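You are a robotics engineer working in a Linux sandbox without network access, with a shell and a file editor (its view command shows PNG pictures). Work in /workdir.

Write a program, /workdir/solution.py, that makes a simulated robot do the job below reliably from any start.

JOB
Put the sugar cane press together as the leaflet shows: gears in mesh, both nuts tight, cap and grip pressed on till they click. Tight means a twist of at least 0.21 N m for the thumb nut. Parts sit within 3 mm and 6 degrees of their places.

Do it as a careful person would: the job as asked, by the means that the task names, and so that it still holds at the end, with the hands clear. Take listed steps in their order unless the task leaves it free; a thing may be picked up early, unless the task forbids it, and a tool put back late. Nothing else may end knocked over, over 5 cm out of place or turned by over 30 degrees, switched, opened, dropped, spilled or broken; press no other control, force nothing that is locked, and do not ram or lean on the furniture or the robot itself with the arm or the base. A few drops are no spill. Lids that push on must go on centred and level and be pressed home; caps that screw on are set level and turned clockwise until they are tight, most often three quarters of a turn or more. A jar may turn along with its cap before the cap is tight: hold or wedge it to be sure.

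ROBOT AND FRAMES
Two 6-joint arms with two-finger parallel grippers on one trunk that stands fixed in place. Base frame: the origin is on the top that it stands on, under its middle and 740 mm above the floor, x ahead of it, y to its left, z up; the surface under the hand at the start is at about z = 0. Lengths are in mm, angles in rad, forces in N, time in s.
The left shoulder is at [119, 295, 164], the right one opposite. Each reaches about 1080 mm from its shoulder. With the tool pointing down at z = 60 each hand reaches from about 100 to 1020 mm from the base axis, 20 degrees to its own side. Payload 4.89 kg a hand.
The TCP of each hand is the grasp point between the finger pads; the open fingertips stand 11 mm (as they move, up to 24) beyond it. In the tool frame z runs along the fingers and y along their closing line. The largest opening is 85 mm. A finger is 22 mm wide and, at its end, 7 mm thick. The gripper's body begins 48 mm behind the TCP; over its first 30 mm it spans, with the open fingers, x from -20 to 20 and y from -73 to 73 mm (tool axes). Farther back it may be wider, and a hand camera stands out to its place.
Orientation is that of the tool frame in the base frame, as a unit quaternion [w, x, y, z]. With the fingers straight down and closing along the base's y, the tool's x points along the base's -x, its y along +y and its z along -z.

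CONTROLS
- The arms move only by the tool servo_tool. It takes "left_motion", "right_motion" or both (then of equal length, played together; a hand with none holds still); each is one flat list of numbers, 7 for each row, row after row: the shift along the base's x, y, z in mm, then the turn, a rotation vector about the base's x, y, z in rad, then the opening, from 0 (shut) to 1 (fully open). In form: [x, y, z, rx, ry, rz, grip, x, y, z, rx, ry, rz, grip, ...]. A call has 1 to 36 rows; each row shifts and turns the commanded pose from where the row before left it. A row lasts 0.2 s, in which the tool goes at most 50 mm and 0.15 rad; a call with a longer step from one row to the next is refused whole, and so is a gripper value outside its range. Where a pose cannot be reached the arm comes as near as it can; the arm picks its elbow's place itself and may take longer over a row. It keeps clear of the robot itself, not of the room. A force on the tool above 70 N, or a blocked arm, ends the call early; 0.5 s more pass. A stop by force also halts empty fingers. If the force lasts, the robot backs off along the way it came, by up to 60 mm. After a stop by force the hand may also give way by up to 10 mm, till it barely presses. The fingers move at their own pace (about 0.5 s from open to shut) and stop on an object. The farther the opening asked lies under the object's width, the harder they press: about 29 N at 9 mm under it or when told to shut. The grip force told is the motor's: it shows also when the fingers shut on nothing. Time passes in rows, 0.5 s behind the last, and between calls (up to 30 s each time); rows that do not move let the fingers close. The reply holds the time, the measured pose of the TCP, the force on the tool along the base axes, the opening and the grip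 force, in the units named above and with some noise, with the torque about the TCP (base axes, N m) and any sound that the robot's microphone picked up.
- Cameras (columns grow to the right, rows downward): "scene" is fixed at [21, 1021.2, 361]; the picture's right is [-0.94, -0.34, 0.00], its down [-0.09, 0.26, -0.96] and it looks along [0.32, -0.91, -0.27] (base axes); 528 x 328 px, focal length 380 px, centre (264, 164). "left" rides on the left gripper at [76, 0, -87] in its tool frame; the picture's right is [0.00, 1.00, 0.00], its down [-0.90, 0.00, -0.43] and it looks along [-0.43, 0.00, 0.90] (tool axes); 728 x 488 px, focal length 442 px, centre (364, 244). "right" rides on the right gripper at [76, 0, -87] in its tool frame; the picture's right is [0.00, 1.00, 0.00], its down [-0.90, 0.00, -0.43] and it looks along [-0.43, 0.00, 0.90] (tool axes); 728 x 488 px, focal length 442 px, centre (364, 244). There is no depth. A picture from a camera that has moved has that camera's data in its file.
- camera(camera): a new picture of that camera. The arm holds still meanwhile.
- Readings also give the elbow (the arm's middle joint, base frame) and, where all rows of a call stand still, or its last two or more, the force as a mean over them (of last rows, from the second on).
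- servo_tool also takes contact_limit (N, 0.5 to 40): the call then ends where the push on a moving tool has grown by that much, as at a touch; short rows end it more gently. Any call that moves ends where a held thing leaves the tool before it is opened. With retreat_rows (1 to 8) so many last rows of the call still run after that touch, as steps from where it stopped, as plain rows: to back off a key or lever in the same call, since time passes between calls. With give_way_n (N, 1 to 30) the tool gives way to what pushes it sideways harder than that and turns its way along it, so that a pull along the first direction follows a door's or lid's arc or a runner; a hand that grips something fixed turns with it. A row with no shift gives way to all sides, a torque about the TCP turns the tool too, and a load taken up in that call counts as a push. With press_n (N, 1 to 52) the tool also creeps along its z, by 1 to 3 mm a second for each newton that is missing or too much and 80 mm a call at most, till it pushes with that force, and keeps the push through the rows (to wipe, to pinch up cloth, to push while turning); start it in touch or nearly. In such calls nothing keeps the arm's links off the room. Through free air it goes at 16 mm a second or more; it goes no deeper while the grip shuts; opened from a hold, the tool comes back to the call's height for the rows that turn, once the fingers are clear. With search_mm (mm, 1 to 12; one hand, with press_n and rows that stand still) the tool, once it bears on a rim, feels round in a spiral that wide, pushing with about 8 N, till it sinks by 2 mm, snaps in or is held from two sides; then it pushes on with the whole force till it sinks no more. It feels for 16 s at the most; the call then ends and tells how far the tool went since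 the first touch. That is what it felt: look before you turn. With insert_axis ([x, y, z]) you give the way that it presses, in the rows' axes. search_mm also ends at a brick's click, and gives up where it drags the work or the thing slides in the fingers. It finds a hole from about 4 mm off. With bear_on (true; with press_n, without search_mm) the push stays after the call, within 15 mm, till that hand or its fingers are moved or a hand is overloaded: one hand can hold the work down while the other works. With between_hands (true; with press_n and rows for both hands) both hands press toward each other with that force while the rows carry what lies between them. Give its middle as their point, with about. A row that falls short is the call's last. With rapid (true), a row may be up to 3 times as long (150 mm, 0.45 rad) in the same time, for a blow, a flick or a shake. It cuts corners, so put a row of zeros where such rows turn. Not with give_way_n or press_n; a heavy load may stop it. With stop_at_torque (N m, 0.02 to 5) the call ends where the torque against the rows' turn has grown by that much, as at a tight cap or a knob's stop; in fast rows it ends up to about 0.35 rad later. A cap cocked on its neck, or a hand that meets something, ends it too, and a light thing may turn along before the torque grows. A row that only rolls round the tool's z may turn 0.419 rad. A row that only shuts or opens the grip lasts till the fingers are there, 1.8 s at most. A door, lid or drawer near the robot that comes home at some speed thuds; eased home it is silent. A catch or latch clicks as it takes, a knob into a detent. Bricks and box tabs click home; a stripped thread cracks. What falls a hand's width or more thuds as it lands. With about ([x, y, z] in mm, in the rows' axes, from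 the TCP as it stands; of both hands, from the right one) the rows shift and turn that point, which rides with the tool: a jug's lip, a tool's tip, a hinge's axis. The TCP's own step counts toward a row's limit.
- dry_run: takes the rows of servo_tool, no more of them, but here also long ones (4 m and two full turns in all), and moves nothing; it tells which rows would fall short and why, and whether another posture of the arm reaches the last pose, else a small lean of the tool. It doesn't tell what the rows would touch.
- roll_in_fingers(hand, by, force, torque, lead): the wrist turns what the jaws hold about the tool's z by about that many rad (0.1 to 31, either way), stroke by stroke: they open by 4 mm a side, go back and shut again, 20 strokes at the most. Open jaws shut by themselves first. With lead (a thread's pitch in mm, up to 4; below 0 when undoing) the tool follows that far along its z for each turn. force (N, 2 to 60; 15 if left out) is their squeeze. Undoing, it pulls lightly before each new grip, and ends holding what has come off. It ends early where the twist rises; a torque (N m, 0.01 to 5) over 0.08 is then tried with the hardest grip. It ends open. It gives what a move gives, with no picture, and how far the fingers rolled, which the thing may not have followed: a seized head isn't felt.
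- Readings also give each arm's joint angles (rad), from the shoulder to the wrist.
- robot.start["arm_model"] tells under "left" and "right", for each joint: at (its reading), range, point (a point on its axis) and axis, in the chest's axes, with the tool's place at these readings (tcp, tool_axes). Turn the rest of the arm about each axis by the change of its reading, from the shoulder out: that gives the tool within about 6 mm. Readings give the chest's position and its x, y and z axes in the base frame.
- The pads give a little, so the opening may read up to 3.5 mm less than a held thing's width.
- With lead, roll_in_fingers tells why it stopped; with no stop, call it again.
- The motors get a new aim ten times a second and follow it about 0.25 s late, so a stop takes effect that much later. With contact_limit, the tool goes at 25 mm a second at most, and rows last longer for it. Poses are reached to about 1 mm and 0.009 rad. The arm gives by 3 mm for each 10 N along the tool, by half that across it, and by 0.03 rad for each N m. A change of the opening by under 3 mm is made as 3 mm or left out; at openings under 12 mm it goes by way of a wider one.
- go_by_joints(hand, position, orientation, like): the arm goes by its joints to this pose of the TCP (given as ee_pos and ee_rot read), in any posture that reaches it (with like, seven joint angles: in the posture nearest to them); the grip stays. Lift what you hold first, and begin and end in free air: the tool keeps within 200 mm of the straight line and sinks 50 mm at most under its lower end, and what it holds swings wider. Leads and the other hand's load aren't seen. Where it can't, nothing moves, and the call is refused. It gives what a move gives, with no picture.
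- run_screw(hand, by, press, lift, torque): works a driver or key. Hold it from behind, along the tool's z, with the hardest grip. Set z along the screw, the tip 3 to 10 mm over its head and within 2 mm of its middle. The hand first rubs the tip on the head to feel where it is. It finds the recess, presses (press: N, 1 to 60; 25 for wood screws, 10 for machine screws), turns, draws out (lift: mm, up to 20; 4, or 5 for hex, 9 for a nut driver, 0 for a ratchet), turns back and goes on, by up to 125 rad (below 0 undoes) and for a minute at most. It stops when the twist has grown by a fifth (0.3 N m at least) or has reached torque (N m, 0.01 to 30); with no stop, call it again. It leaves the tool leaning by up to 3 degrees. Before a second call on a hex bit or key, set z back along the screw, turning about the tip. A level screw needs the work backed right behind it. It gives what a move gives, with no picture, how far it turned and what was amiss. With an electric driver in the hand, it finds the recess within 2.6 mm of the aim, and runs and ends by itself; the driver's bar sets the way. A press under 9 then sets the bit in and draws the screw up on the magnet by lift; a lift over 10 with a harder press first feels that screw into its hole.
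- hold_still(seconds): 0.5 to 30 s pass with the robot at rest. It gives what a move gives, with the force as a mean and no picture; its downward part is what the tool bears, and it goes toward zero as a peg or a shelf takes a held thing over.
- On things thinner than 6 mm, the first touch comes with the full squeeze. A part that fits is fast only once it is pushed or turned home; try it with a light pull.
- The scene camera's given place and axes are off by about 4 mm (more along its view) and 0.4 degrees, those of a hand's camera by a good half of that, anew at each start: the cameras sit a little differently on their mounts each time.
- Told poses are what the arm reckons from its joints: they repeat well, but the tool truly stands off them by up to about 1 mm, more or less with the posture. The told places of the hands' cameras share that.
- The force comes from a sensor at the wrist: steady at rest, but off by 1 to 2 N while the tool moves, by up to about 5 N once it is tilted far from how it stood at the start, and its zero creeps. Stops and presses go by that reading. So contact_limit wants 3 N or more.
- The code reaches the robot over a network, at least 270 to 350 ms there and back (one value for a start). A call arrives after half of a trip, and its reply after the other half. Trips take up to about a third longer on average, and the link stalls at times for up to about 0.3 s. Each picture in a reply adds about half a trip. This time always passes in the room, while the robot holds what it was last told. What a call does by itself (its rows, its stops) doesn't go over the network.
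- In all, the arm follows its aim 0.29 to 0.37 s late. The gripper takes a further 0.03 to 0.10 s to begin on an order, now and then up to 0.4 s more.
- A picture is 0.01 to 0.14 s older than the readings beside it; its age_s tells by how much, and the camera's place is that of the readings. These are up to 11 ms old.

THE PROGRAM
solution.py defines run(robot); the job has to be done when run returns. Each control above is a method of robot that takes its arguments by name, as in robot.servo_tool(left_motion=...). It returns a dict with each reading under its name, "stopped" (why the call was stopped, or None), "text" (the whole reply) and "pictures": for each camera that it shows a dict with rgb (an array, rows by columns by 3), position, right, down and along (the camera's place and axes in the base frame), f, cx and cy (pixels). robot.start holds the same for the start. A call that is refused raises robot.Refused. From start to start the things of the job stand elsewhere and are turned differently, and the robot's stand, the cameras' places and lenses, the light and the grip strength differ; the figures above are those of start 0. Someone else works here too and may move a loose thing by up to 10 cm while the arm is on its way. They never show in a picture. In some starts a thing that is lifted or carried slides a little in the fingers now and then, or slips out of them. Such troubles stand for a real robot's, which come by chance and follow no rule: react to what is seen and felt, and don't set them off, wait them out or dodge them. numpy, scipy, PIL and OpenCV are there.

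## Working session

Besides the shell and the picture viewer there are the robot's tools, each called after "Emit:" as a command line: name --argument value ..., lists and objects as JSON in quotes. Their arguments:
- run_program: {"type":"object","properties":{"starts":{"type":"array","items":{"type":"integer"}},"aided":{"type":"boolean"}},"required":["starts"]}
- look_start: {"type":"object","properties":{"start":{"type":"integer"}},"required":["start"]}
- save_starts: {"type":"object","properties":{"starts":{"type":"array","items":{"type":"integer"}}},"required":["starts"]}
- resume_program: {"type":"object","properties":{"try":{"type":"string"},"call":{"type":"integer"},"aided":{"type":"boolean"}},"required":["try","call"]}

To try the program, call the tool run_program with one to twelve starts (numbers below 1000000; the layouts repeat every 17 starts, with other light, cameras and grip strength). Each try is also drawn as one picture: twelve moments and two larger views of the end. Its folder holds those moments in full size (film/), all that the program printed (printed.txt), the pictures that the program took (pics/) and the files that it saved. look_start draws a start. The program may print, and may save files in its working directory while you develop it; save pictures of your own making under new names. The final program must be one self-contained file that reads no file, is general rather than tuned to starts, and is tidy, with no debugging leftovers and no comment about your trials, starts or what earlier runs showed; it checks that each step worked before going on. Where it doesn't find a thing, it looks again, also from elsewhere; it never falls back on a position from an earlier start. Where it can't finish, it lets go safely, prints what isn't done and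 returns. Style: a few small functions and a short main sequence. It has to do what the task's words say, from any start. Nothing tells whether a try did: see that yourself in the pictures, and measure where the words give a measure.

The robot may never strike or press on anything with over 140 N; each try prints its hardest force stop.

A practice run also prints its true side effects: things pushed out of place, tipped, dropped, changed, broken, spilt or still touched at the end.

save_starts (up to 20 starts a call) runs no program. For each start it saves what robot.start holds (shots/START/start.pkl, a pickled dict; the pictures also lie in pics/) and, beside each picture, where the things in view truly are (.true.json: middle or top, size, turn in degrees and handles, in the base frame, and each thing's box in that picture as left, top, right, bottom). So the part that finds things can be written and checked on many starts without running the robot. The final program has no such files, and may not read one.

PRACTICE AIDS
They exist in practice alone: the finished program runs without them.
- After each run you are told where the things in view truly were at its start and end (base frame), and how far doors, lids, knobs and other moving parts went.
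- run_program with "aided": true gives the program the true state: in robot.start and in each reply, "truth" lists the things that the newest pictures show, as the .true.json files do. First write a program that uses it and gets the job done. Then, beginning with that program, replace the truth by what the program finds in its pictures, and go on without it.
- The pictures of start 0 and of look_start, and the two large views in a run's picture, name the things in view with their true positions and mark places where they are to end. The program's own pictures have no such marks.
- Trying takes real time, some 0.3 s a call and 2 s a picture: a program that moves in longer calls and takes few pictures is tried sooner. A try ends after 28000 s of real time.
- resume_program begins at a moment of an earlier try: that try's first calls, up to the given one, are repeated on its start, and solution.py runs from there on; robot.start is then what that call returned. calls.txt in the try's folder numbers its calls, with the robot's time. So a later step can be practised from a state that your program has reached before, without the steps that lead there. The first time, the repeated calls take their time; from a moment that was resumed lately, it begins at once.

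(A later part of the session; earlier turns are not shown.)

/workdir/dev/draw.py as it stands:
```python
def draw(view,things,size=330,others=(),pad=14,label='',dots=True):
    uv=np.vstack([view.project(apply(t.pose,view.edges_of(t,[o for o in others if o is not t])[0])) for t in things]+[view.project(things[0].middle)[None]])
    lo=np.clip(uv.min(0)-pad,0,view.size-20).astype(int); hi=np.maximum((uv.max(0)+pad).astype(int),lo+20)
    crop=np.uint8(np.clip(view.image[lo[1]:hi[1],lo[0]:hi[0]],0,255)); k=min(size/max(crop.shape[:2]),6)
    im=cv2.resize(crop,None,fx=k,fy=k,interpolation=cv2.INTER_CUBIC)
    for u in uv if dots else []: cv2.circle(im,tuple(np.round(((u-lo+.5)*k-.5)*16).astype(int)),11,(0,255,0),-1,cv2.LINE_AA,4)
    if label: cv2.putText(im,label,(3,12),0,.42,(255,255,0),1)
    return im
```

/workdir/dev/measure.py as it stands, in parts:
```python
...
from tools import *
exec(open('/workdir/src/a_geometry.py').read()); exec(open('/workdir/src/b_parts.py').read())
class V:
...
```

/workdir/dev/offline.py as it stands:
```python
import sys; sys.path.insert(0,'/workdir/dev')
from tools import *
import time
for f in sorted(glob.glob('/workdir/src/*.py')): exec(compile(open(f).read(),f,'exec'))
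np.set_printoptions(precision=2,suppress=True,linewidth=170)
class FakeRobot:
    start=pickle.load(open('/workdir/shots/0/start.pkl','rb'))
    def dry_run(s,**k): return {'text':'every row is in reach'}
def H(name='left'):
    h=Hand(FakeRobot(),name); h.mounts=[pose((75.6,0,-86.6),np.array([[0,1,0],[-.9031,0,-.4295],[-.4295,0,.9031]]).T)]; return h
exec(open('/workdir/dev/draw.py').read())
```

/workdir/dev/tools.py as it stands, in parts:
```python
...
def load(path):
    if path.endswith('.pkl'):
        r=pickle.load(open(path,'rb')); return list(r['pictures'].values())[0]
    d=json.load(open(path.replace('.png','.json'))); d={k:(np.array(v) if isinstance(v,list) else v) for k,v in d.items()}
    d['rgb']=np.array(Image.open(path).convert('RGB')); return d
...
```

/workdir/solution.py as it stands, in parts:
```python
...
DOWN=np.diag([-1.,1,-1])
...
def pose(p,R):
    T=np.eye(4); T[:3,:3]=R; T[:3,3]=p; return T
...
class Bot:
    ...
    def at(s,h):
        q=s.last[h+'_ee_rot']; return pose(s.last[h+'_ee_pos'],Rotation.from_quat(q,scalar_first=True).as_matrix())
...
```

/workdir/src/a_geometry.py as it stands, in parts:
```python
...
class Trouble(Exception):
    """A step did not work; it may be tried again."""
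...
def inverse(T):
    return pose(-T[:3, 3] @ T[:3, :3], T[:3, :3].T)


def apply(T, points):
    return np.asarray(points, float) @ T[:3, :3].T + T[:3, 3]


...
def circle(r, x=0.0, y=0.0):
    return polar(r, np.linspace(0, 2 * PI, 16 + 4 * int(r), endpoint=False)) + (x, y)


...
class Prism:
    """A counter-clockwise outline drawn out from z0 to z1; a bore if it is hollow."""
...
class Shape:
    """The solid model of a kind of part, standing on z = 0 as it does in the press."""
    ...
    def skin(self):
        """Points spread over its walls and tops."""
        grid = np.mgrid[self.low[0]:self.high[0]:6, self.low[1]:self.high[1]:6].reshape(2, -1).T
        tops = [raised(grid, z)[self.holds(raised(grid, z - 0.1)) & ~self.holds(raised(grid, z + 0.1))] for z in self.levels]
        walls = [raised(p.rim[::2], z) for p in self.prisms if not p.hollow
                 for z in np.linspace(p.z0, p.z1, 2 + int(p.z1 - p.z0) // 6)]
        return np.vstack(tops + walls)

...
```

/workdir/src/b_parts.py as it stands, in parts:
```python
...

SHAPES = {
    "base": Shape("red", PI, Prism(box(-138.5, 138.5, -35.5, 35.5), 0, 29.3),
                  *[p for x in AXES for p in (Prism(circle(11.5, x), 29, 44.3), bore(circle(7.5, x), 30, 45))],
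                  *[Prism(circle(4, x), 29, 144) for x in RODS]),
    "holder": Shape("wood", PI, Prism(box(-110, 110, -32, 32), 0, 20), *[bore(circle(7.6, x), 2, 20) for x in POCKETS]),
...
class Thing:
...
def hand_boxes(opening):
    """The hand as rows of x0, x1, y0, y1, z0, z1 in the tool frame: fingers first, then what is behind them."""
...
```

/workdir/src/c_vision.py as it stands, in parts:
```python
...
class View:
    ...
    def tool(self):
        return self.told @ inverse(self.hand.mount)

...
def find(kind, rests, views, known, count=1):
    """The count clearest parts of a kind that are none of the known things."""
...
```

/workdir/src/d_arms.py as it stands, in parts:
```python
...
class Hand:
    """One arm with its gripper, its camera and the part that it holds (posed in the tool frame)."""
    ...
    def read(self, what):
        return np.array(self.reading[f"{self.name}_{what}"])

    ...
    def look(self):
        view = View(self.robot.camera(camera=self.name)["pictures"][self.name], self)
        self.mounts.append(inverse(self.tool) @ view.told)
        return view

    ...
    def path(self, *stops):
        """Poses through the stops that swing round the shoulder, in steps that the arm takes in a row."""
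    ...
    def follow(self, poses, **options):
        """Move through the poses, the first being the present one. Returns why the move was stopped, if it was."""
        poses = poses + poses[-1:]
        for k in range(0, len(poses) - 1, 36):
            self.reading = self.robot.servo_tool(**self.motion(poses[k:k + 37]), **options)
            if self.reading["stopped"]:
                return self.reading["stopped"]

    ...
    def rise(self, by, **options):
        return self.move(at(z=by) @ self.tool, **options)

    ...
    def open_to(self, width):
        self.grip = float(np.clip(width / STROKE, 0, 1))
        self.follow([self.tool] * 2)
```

```bash
cd /workdir; cat > src/e_bench.py <<'E'


# ---------------------------------------------------------------- the bench

LOOKOUTS = ((400, 330), (250, 290), (250, 60), (400, 60), (560, 100), (560, 380))   # the left camera's; mirrored for the right


def room(hand, tool, opening, obstacles, load=None):
    """How far the fingers, the rest of the hand with its load, and the arm stay from the obstacles and the table."""
    links = hand.links(tool)
    if links is None:
        return np.zeros(3)
    boxes = hand_boxes(round(opening))
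    if load:
        boxes = np.vstack([boxes, np.ravel([load.skin.min(0), load.skin.max(0)], order="F")])
    low, high = boxes[:, ::2], boxes[:, 1::2]
    local = apply(inverse(tool), obstacles)
    local = local[((local > low.min(0) - 30) & (local < high.max(0) + 30)).all(1), None]
    gaps = np.linalg.norm(local - np.clip(local, low, high), axis=2).min(0, initial=30)
    heights = tool[2, 3] + np.minimum(low * tool[2, :3], high * tool[2, :3]).sum(1)
    tall = obstacles[(obstacles[:, 2] > 40) & (np.hypot(*(obstacles - hand.shoulder).T[:2]) > 90)]
    arm = [np.linalg.norm(tall - a - np.outer(np.clip((tall - a) @ (b - a) / ((b - a) @ (b - a)), 0, 1), b - a),
                          axis=1).min(initial=200) - radius for a, b, radius in links]
    return np.array([gaps[[0, 1, 3, 4]].min(), np.delete(np.minimum(gaps, heights), [0, 1, 3, 4]).min(), min(arm)])


class Bench:
    """The two hands and what is known to stand on the table."""

    def __init__(self, robot):
        self.robot, self.hands = robot, [Hand(robot, "left"), Hand(robot, "right")]
        self.fixed = [Thing("arm base", at(*hand.shoulder[:2])) for hand in self.hands]
        self.built, self.loose = [], []

    @property
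    def things(self):
        return self.fixed + self.built + self.loose

    def obstacles(self, but=None):
        return np.vstack([thing.skin for thing in self.things if thing is not but])

    def route(self, hand, start, end):
        """The lowest way up, across and down that leaves good room."""
        obstacles, ways = self.obstacles(), []
        for height in np.unique(np.maximum((0, 120, 170, 220, 270, 330, 400), max(start[2, 3], end[2, 3]))):
            above = [at(z=height - T[2, 3]) @ T for T in (start, end)]
            least = min(room(hand, T, hand.opening, obstacles, hand.load).min() for T in hand.path(*above))
            ways.append((min(least, 22), -height, above))
            if least >= 22:
                break
        return hand.path(start, *max(ways, key=lambda way: way[:2])[2], end)

    def travel(self, hand, tool):
        stopped = hand.follow(self.route(hand, hand.tool, tool))
        if stopped or gap(hand.tool, tool) > 6:
            raise Trouble(f"the {hand.name} hand did not get where it was sent ({stopped or 'out of reach'})")

    def park(self, hand):
        rest = at(520, 430 * hand.side, 430) @ DOWN
        if gap(hand.tool, rest) > 10:
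            self.travel(hand, rest)

    def use(self, hand):
        """Clear the way for a hand."""
        for other in self.hands:
            if other is not hand:
                self.park(other)

    def look_from(self, hand, tool):
        self.travel(hand, tool)
        return hand.look()

    def survey(self):
        """Pictures of the whole table from both hands."""
        views = []
        for hand in self.hands:
            self.use(hand)
            hand.open_to(STROKE)
            views += [self.look_from(hand, pose((x + 98, y * hand.side, 439), 0.3 * Y) @ DOWN) for x, y in LOOKOUTS]
        return views
E
python3 - <<'E'
exec(open('/workdir/dev/offline.py').read())
R=(pose(turn=0.3*Y)@DOWN)[:3,:3]; print(np.array([0,0,500])-R@np.array([76,0,-87.]))
E
cat > dev/build.py <<'E'
"""python3 dev/build.py [dev main file] -> solution.py"""
import sys,glob
src=''.join(open(f).read() for f in sorted(glob.glob('/workdir/src/*.py')))
if len(sys.argv)>1:
    src+='\n\n'+open('/workdir/dev/draw.py').read()+'\n'+open('/workdir/dev/spy.py').read()
    for f in sys.argv[1:]: src+='\n'+open(f'/workdir/dev/{f}').read()
open('/workdir/solution.py','w').write(src); compile(src,'solution.py','exec'); print(len(src.splitlines()),'lines')
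E
cat > dev/spy.py <<'E'
import sys, pickle, time, traceback
from PIL import Image
np.set_printoptions(precision=2,suppress=True,linewidth=200)
class Spy:
    """logs calls, keeps pictures and the newest truth"""
    def __init__(s,robot):
        s.r=robot; s.start=robot.start; s.Refused=robot.Refused; s.n=0; s.pics=[]; s.truth=robot.start.get('truth'); s.keep=False; s.last=robot.start
    def __getattr__(s,name):
        f=getattr(s.r,name)
        def call(**k):
            r=f(**k); s.n+=1
            if name=='camera':
                s.truth=r.get('truth')
                if s.keep: s.pics.append(dict(hand=k['camera'],pic=r['pictures'][k['camera']],truth=s.truth,reading={a:b for a,b in s.last.items() if a not in('pictures','truth')}))
            elif name=='dry_run':
                if 'every row is in reach' not in r['text']: print(f'   #{s.n} dry_run:',r['text'][:300])
            else:
                s.last=r
                h=k.get('hand') or ('left' if 'left_motion' in k else 'right')
                opts={a:b for a,b in k.items() if not a.endswith('_motion')}
                extra=[l for l in r['text'].splitlines() if l.split(':')[0] not in r and l.strip()]
                if VERBOSE or r['stopped'] or set(opts)-{'contact_limit'} or extra:
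                    print(f"   #{s.n} t={r['time_s']} {name} {h} {opts} pos={r[h+'_ee_pos']} F={r[h+'_ft_force']} M={r[h+'_moment']} open={r[h+'_opening']} | {r['stopped']} | {extra}")
            return r
        return call
VERBOSE=False
def start_log(): sys.stdout=open('log.txt','w',buffering=1)
E
cat > dev/collect.py <<'E'
def run(robot):
    start_log(); robot=Spy(robot); robot.keep=True
    bench=Bench(robot)
    for hand in bench.hands: hand.rise(430-hand.tool[2,3])
    for hand in sorted(bench.hands,key=lambda h:-h.side*h.tool[1,3]): bench.park(hand)
    views=bench.survey()
    base=find('base',[np.eye(4)],views,[])[0]; bench.built.append(base); print(base.pose)
    if base.pose[1,0]>0: base.pose=base.pose@at(yaw=PI)
    for hand in bench.hands[::-1]:
        bench.use(hand)
        for z,yaw in ((230,0),(230,PI/2),(230,PI),(110,PI/2)):
            bench.look_from(hand,base.pose@at(z=z,yaw=yaw)@DOWN)
    pickle.dump(robot.pics,open('survey.pkl','wb'))
E
```

```text
[ 46.9    0.   394.43]
```

```bash
cd /workdir; python3 - <<'E'
p='src/e_bench.py'; s=open(p).read()
s=s.replace("LOOKOUTS = ((400, 330), (250, 290), (250, 60), (400, 60), (560, 100), (560, 380))   # the left camera's; mirrored for the right","LOOKOUTS = ((450, 330), (300, 290), (300, 60), (450, 60), (605, 100), (605, 380))   # mirrored for the right hand")
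s=s.replace("pose((x + 98, y * hand.side, 439), 0.3 * Y)","pose((x, y * hand.side, 395), 0.3 * Y)")
open(p,'w').write(s)
p='src/b_parts.py'; s=open(p).read()
s=s.replace('''SHAPES = {
''','''SHAPES = {
    "arm base": Shape("black", 0, Prism(circle(77), 0, 60), Prism(circle(62), 60, 228)),
    "leaflet": Shape("paper", 2 * PI, *[Prism(box(z / 2, 195, -212, 212), z, z + 38) for z in range(0, 265, 38)]),
''')
open(p,'w').write(s)
E
python3 dev/build.py collect.py
```

```text
774 lines
```

Emit:
run_program --starts '[0,1,2,3,4,5]' --aided true

```text
start 0: the program ran to its end; ended at 101 s after 48 calls; force stops 0; side effects: none; picture: runs/011_start0/film.png
truly, at the start (base frame, mm): juice pan middle [397.0, -205.0, 8.0], turned -117.0 degrees; side roller middle [638.0, 456.0, 23.0], turned 90.0 degrees; drive roller middle [436.0, 554.0, 67.0], turned -92.0 degrees; side roller middle [523.0, 553.0, 58.0], turned 20.0 degrees; spacer tube middle [404.0, 324.0, 52.0], turned -102.0 degrees; washer middle [427.0, 432.0, 18.0], turned -102.0 degrees; spacer tube middle [392.0, 266.0, 52.0], turned -102.0 degrees; washer middle [417.0, 383.0, 18.0], turned -102.0 degrees; top plate middle [564.0, -138.0, 5.0], turned -86.0 degrees; bronze bushing middle [470.0, 68.0, 7.0], turned 144.0 degrees; gear wheel middle [226.0, 527.0, 7.0], turned 0.0 degrees; bronze bushing middle [305.0, 155.0, 7.0], turned 64.0 degrees; gear wheel middle [181.0, 387.0, 7.0], turned 120.0 degrees; gear wheel middle [242.0, 143.0, 7.0], turned 91.0 degrees; thumb nut middle [276.0, 456.0, 7.0], turned -33.0 degrees; thumb nut middle [562.0, 192.0, 7.0], turned -62.0 degrees
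truly, at the end (base frame, mm): juice pan middle [397.0, -205.0, 8.0], turned -117.0 degrees; side roller middle [638.0, 456.0, 23.0], turned 90.0 degrees; drive roller middle [436.0, 554.0, 67.0], turned -92.0 degrees; side roller middle [523.0, 553.0, 58.0], turned 20.0 degrees; spacer tube middle [404.0, 324.0, 52.0], turned -102.0 degrees; washer middle [427.0, 432.0, 18.0], turned -102.0 degrees; spacer tube middle [392.0, 266.0, 52.0], turned -102.0 degrees; washer middle [417.0, 383.0, 18.0], turned -102.0 degrees; top plate middle [564.0, -138.0, 5.0], turned -86.0 degrees; bronze bushing middle [470.0, 68.0, 7.0], turned 144.0 degrees; gear wheel middle [226.0, 527.0, 7.0], turned 0.0 degrees; bronze bushing middle [305.0, 155.0, 7.0], turned 64.0 degrees; gear wheel middle [181.0, 387.0, 7.0], turned 120.0 degrees; gear wheel middle [242.0, 143.0, 7.0], turned 91.0 degrees; thumb nut middle [276.0, 456.0, 7.0], turned -33.0 degrees; thumb nut middle [562.0, 192.0, 7.0], turned -62.0 degrees

start 1: the program ran to its end; ended at 103 s after 48 calls; force stops 0; side effects: none; picture: runs/011_start1/film.png
truly, at the start (base frame, mm): juice pan middle [372.0, -337.0, 8.0], turned 2.0 degrees; side roller middle [407.0, 462.0, 58.0], turned 68.0 degrees; drive roller middle [541.0, -191.0, 67.0], turned 145.0 degrees; side roller middle [578.0, 261.0, 58.0], turned 145.0 degrees; spacer tube middle [413.0, 269.0, 52.0], turned -87.0 degrees; spacer tube middle [416.0, 209.0, 52.0], turned -87.0 degrees; top plate middle [550.0, -395.0, 5.0], turned -82.0 degrees; bronze bushing middle [455.0, -253.0, 7.0], turned 133.0 degrees; bronze bushing middle [363.0, -252.0, 7.0], turned -85.0 degrees; bronze bushing middle [155.0, -338.0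, 7.0], turned -147.0 degrees; gear wheel middle [510.0, -77.0, 7.0], turned -97.0 degrees; press crank middle [201.0, -196.0, 20.0], turned 30.0 degrees; thumb nut middle [472.0, 76.0, 7.0], turned 131.0 degrees; thumb nut middle [456.0, -169.0, 7.0], turned 174.0 degrees; crank grip middle [359.0, -481.0, 13.0], turned 177.0 degrees; shaft cap middle [464.0, 28.0, 8.0], turned -166.0 degrees
truly, at the end (base frame, mm): juice pan middle [372.0, -337.0, 8.0], turned 2.0 degrees; side roller middle [407.0, 462.0, 58.0], turned 68.0 degrees; drive roller middle [541.0, -191.0, 67.0], turned 145.0 degrees; side roller middle [578.0, 261.0, 58.0], turned 145.0 degrees; spacer tube middle [413.0, 269.0, 52.0], turned -87.0 degrees; spacer tube middle [416.0, 209.0, 52.0], turned -87.0 degrees; top plate middle [550.0, -395.0, 5.0], turned -82.0 degrees; bronze bushing middle [455.0, -253.0, 7.0], turned 133.0 degrees; bronze bushing middle [363.0, -252.0, 7.0], turned -85.0 degrees; bronze bushing middle [155.0, -338.0, 7.0], turned -147.0 degrees; gear wheel middle [510.0, -77.0, 7.0], turned -97.0 degrees; press crank middle [201.0, -196.0, 20.0], turned 30.0 degrees; thumb nut middle [472.0, 76.0, 7.0], turned 131.0 degrees; thumb nut middle [456.0, -169.0, 7.0], turned 174.0 degrees; crank grip middle [359.0, -481.0, 13.0], turned 177.0 degrees; shaft cap middle [464.0, 28.0, 8.0], turned -166.0 degrees

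start 2: the program ran to its end; ended at 103 s after 48 calls; force stops 0; side effects: none; picture: runs/011_start2/film.png
truly, at the start (base frame, mm): juice pan middle [430.0, -351.0, 8.0], turned -113.0 degrees; side roller middle [680.0, 388.0, 58.0], turned -153.0 degrees; drive roller middle [142.0, 143.0, 67.0], turned 122.0 degrees; side roller middle [177.0, 63.0, 58.0], turned -94.0 degrees; spacer tube middle [341.0, 335.0, 52.0], turned -84.0 degrees; washer middle [330.0, 445.0, 18.0], turned -84.0 degrees; spacer tube middle [348.0, 276.0, 52.0], turned -84.0 degrees; washer middle [335.0, 395.0, 18.0], turned -84.0 degrees; top plate middle [567.0, -297.0, 5.0], turned -90.0 degrees; bronze bushing middle [285.0, -114.0, 7.0], turned 62.0 degrees; gear wheel middle [234.0, 208.0, 7.0], turned -100.0 degrees; bronze bushing middle [291.0, 8.0, 7.0], turned 1.0 degrees; gear wheel middle [559.0, 77.0, 7.0], turned -175.0 degrees; bronze bushing middle [485.0, 43.0, 7.0], turned 172.0 degrees; gear wheel middle [496.0, -51.0, 7.0], turned -41.0 degrees; press crank middle [102.0, -151.0, 20.0], turned -60.0 degrees
truly, at the end (base frame, mm): juice pan middle [430.0, -351.0, 8.0], turned -113.0 degrees; side roller middle [680.0, 388.0, 58.0], turned -153.0 degrees; drive roller middle [142.0, 143.0, 67.0], turned 122.0 degrees; side roller middle [177.0, 63.0, 58.0], turned -94.0 degrees; spacer tube middle [348.0, 276.0, 52.0], turned -84.0 degrees; top plate middle [567.0, -297.0, 5.0], turned -90.0 degrees; bronze bushing middle [285.0, -114.0, 7.0], turned 62.0 degrees; gear wheel middle [234.0, 208.0, 7.0], turned -100.0 degrees; bronze bushing middle [291.0, 8.0, 7.0], turned 1.0 degrees; gear wheel middle [559.0, 77.0, 7.0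], turned -175.0 degrees; bronze bushing middle [485.0, 43.0, 7.0], turned 172.0 degrees; gear wheel middle [496.0, -51.0, 7.0], turned -41.0 degrees; press crank middle [102.0, -151.0, 20.0], turned -60.0 degrees; thumb nut middle [220.0, -89.0, 7.0], turned 61.0 degrees; thumb nut middle [151.0, 285.0, 7.0], turned 54.0 degrees; crank grip middle [211.0, -409.0, 13.0], turned -143.0 degrees

start 3: the program ran to its end; ended at 102 s after 48 calls; force stops 0; side effects: none; picture: runs/011_start3/film.png
truly, at the start (base frame, mm): juice pan middle [368.0, -462.0, 8.0], turned -92.0 degrees; side roller middle [554.0, -74.0, 58.0], turned 123.0 degrees; drive roller middle [584.0, 136.0, 67.0], turned 161.0 degrees; side roller middle [269.0, 172.0, 58.0], turned -29.0 degrees; spacer tube middle [400.0, 163.0, 52.0], turned -85.0 degrees; washer middle [391.0, 273.0, 18.0], turned -85.0 degrees; spacer tube middle [405.0, 103.0, 52.0], turned -85.0 degrees; washer middle [395.0, 223.0, 18.0], turned -85.0 degrees; top plate middle [540.0, -436.0, 5.0], turned -100.0 degrees; bronze bushing middle [238.0, -63.0, 7.0], turned -167.0 degrees; gear wheel middle [134.0, 298.0, 7.0], turned 67.0 degrees; bronze bushing middle [563.0, -256.0, 7.0], turned -162.0 degrees; gear wheel middle [308.0, 55.0, 7.0], turned 68.0 degrees; bronze bushing middle [443.0, -154.0, 7.0], turned -56.0 degrees; gear wheel middle [164.0, -109.0, 7.0], turned 105.0 degrees; press crank middle [180.0, -563.0, 20.0], turned 60.0 degrees
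truly, at the end (base frame, mm): juice pan middle [368.0, -462.0, 8.0], turned -92.0 degrees; side roller middle [554.0, -74.0, 58.0], turned 123.0 degrees; drive roller middle [584.0, 136.0, 67.0], turned 161.0 degrees; side roller middle [269.0, 172.0, 58.0], turned -29.0 degrees; spacer tube middle [400.0, 163.0, 52.0], turned -85.0 degrees; washer middle [391.0, 273.0, 18.0], turned -85.0 degrees; spacer tube middle [405.0, 103.0, 52.0], turned -85.0 degrees; washer middle [395.0, 223.0, 18.0], turned -85.0 degrees; top plate middle [540.0, -436.0, 5.0], turned -100.0 degrees; bronze bushing middle [238.0, -63.0, 7.0], turned -167.0 degrees; gear wheel middle [134.0, 298.0, 7.0], turned 67.0 degrees; bronze bushing middle [563.0, -256.0, 7.0], turned -162.0 degrees; gear wheel middle [308.0, 55.0, 7.0], turned 68.0 degrees; bronze bushing middle [443.0, -154.0, 7.0], turned -56.0 degrees; gear wheel middle [164.0, -109.0, 7.0], turned 105.0 degrees; press crank middle [180.0, -563.0, 20.0], turned 60.0 degrees

start 4: the program ran to its end; ended at 104 s after 48 calls; force stops 0; side effects: none; picture: runs/011_start4/film.png
truly, at the start (base frame, mm): juice pan middle [230.0, -415.0, 8.0], turned -28.0 degrees; side roller middle [260.0, 384.0, 23.0], turned 75.0 degrees; drive roller middle [477.0, -98.0, 67.0], turned -49.0 degrees; side roller middle [521.0, 35.0, 58.0], turned -79.0 degrees; spacer tube middle [393.0, 284.0, 52.0], turned -95.0 degrees; spacer tube middle [389.0, 224.0, 52.0], turned -95.0 degrees; top plate middle [470.0, -316.0, 5.0], turned 105.0 degrees; bronze bushing middle [565.0, -193.0, 7.0], turned -173.0 degrees; gear wheel middle [500.0, 526.0, 7.0], turned -79.0 degrees; bronze bushing middle [510.0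, -30.0, 7.0], turned 72.0 degrees; gear wheel middle [291.0, 299.0, 7.0], turned 180.0 degrees; bronze bushing middle [348.0, -227.0, 7.0], turned 42.0 degrees; gear wheel middle [134.0, 249.0, 7.0], turned -31.0 degrees; press crank middle [259.0, -292.0, 20.0], turned -178.0 degrees; thumb nut middle [486.0, 152.0, 7.0], turned 169.0 degrees; crank grip middle [615.0, -433.0, 13.0], turned -39.0 degrees
truly, at the end (base frame, mm): juice pan middle [230.0, -415.0, 8.0], turned -28.0 degrees; side roller middle [260.0, 384.0, 23.0], turned 75.0 degrees; drive roller middle [477.0, -98.0, 67.0], turned -49.0 degrees; side roller middle [521.0, 35.0, 58.0], turned -79.0 degrees; spacer tube middle [393.0, 284.0, 52.0], turned -95.0 degrees; spacer tube middle [389.0, 224.0, 52.0], turned -95.0 degrees; top plate middle [470.0, -316.0, 5.0], turned 105.0 degrees; bronze bushing middle [565.0, -193.0, 7.0], turned -173.0 degrees; bronze bushing middle [510.0, -30.0, 7.0], turned 72.0 degrees; gear wheel middle [291.0, 299.0, 7.0], turned 180.0 degrees; bronze bushing middle [348.0, -227.0, 7.0], turned 42.0 degrees; press crank middle [259.0, -292.0, 20.0], turned -178.0 degrees; thumb nut middle [486.0, 152.0, 7.0], turned 169.0 degrees; crank grip middle [615.0, -433.0, 13.0], turned -39.0 degrees; shaft cap middle [375.0, -360.0, 8.0], turned 30.0 degrees; leaflet middle [710.0, 7.0, 133.0], turned -90.0 degrees

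start 5: the program ran to its end; ended at 101 s after 48 calls; force stops 0; side effects: none; picture: runs/011_start5/film.png
truly, at the start (base frame, mm): juice pan middle [329.0, -405.0, 8.0], turned -79.0 degrees; side roller middle [268.0, 274.0, 58.0], turned -87.0 degrees; drive roller middle [579.0, 253.0, 67.0], turned 62.0 degrees; side roller middle [545.0, -19.0, 58.0], turned 150.0 degrees; spacer tube middle [363.0, 180.0, 52.0], turned -101.0 degrees; washer middle [384.0, 288.0, 18.0], turned -101.0 degrees; spacer tube middle [351.0, 121.0, 52.0], turned -101.0 degrees; washer middle [375.0, 239.0, 18.0], turned -101.0 degrees; top plate middle [582.0, -509.0, 5.0], turned 61.0 degrees; bronze bushing middle [448.0, -71.0, 7.0], turned -113.0 degrees; gear wheel middle [235.0, 365.0, 7.0], turned 159.0 degrees; bronze bushing middle [306.0, 38.0, 7.0], turned -99.0 degrees; bronze bushing middle [555.0, -225.0, 7.0], turned 20.0 degrees; gear wheel middle [611.0, 155.0, 7.0], turned 137.0 degrees; press crank middle [292.0, -207.0, 20.0], turned 83.0 degrees; thumb nut middle [231.0, 211.0, 7.0], turned 48.0 degrees
truly, at the end (base frame, mm): juice pan middle [329.0, -405.0, 8.0], turned -79.0 degrees; side roller middle [268.0, 274.0, 58.0], turned -87.0 degrees; drive roller middle [579.0, 253.0, 67.0], turned 62.0 degrees; side roller middle [545.0, -19.0, 58.0], turned 150.0 degrees; spacer tube middle [363.0, 180.0, 52.0], turned -101.0 degrees; washer middle [384.0, 288.0, 18.0], turned -101.0 degrees; spacer tube middle [351.0, 121.0, 52.0], turned -101.0 degrees; washer middle [375.0, 239.0, 18.0], turned -101.0 degrees; top plate middle [582.0, -509.0, 5.0], turned 61.0 degrees; bronze bushing middle [448.0, -71.0, 7.0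], turned -113.0 degrees; gear wheel middle [235.0, 365.0, 7.0], turned 159.0 degrees; bronze bushing middle [306.0, 38.0, 7.0], turned -99.0 degrees; bronze bushing middle [555.0, -225.0, 7.0], turned 20.0 degrees; gear wheel middle [611.0, 155.0, 7.0], turned 137.0 degrees; press crank middle [292.0, -207.0, 20.0], turned 83.0 degrees; thumb nut middle [231.0, 211.0, 7.0], turned 48.0 degrees
```

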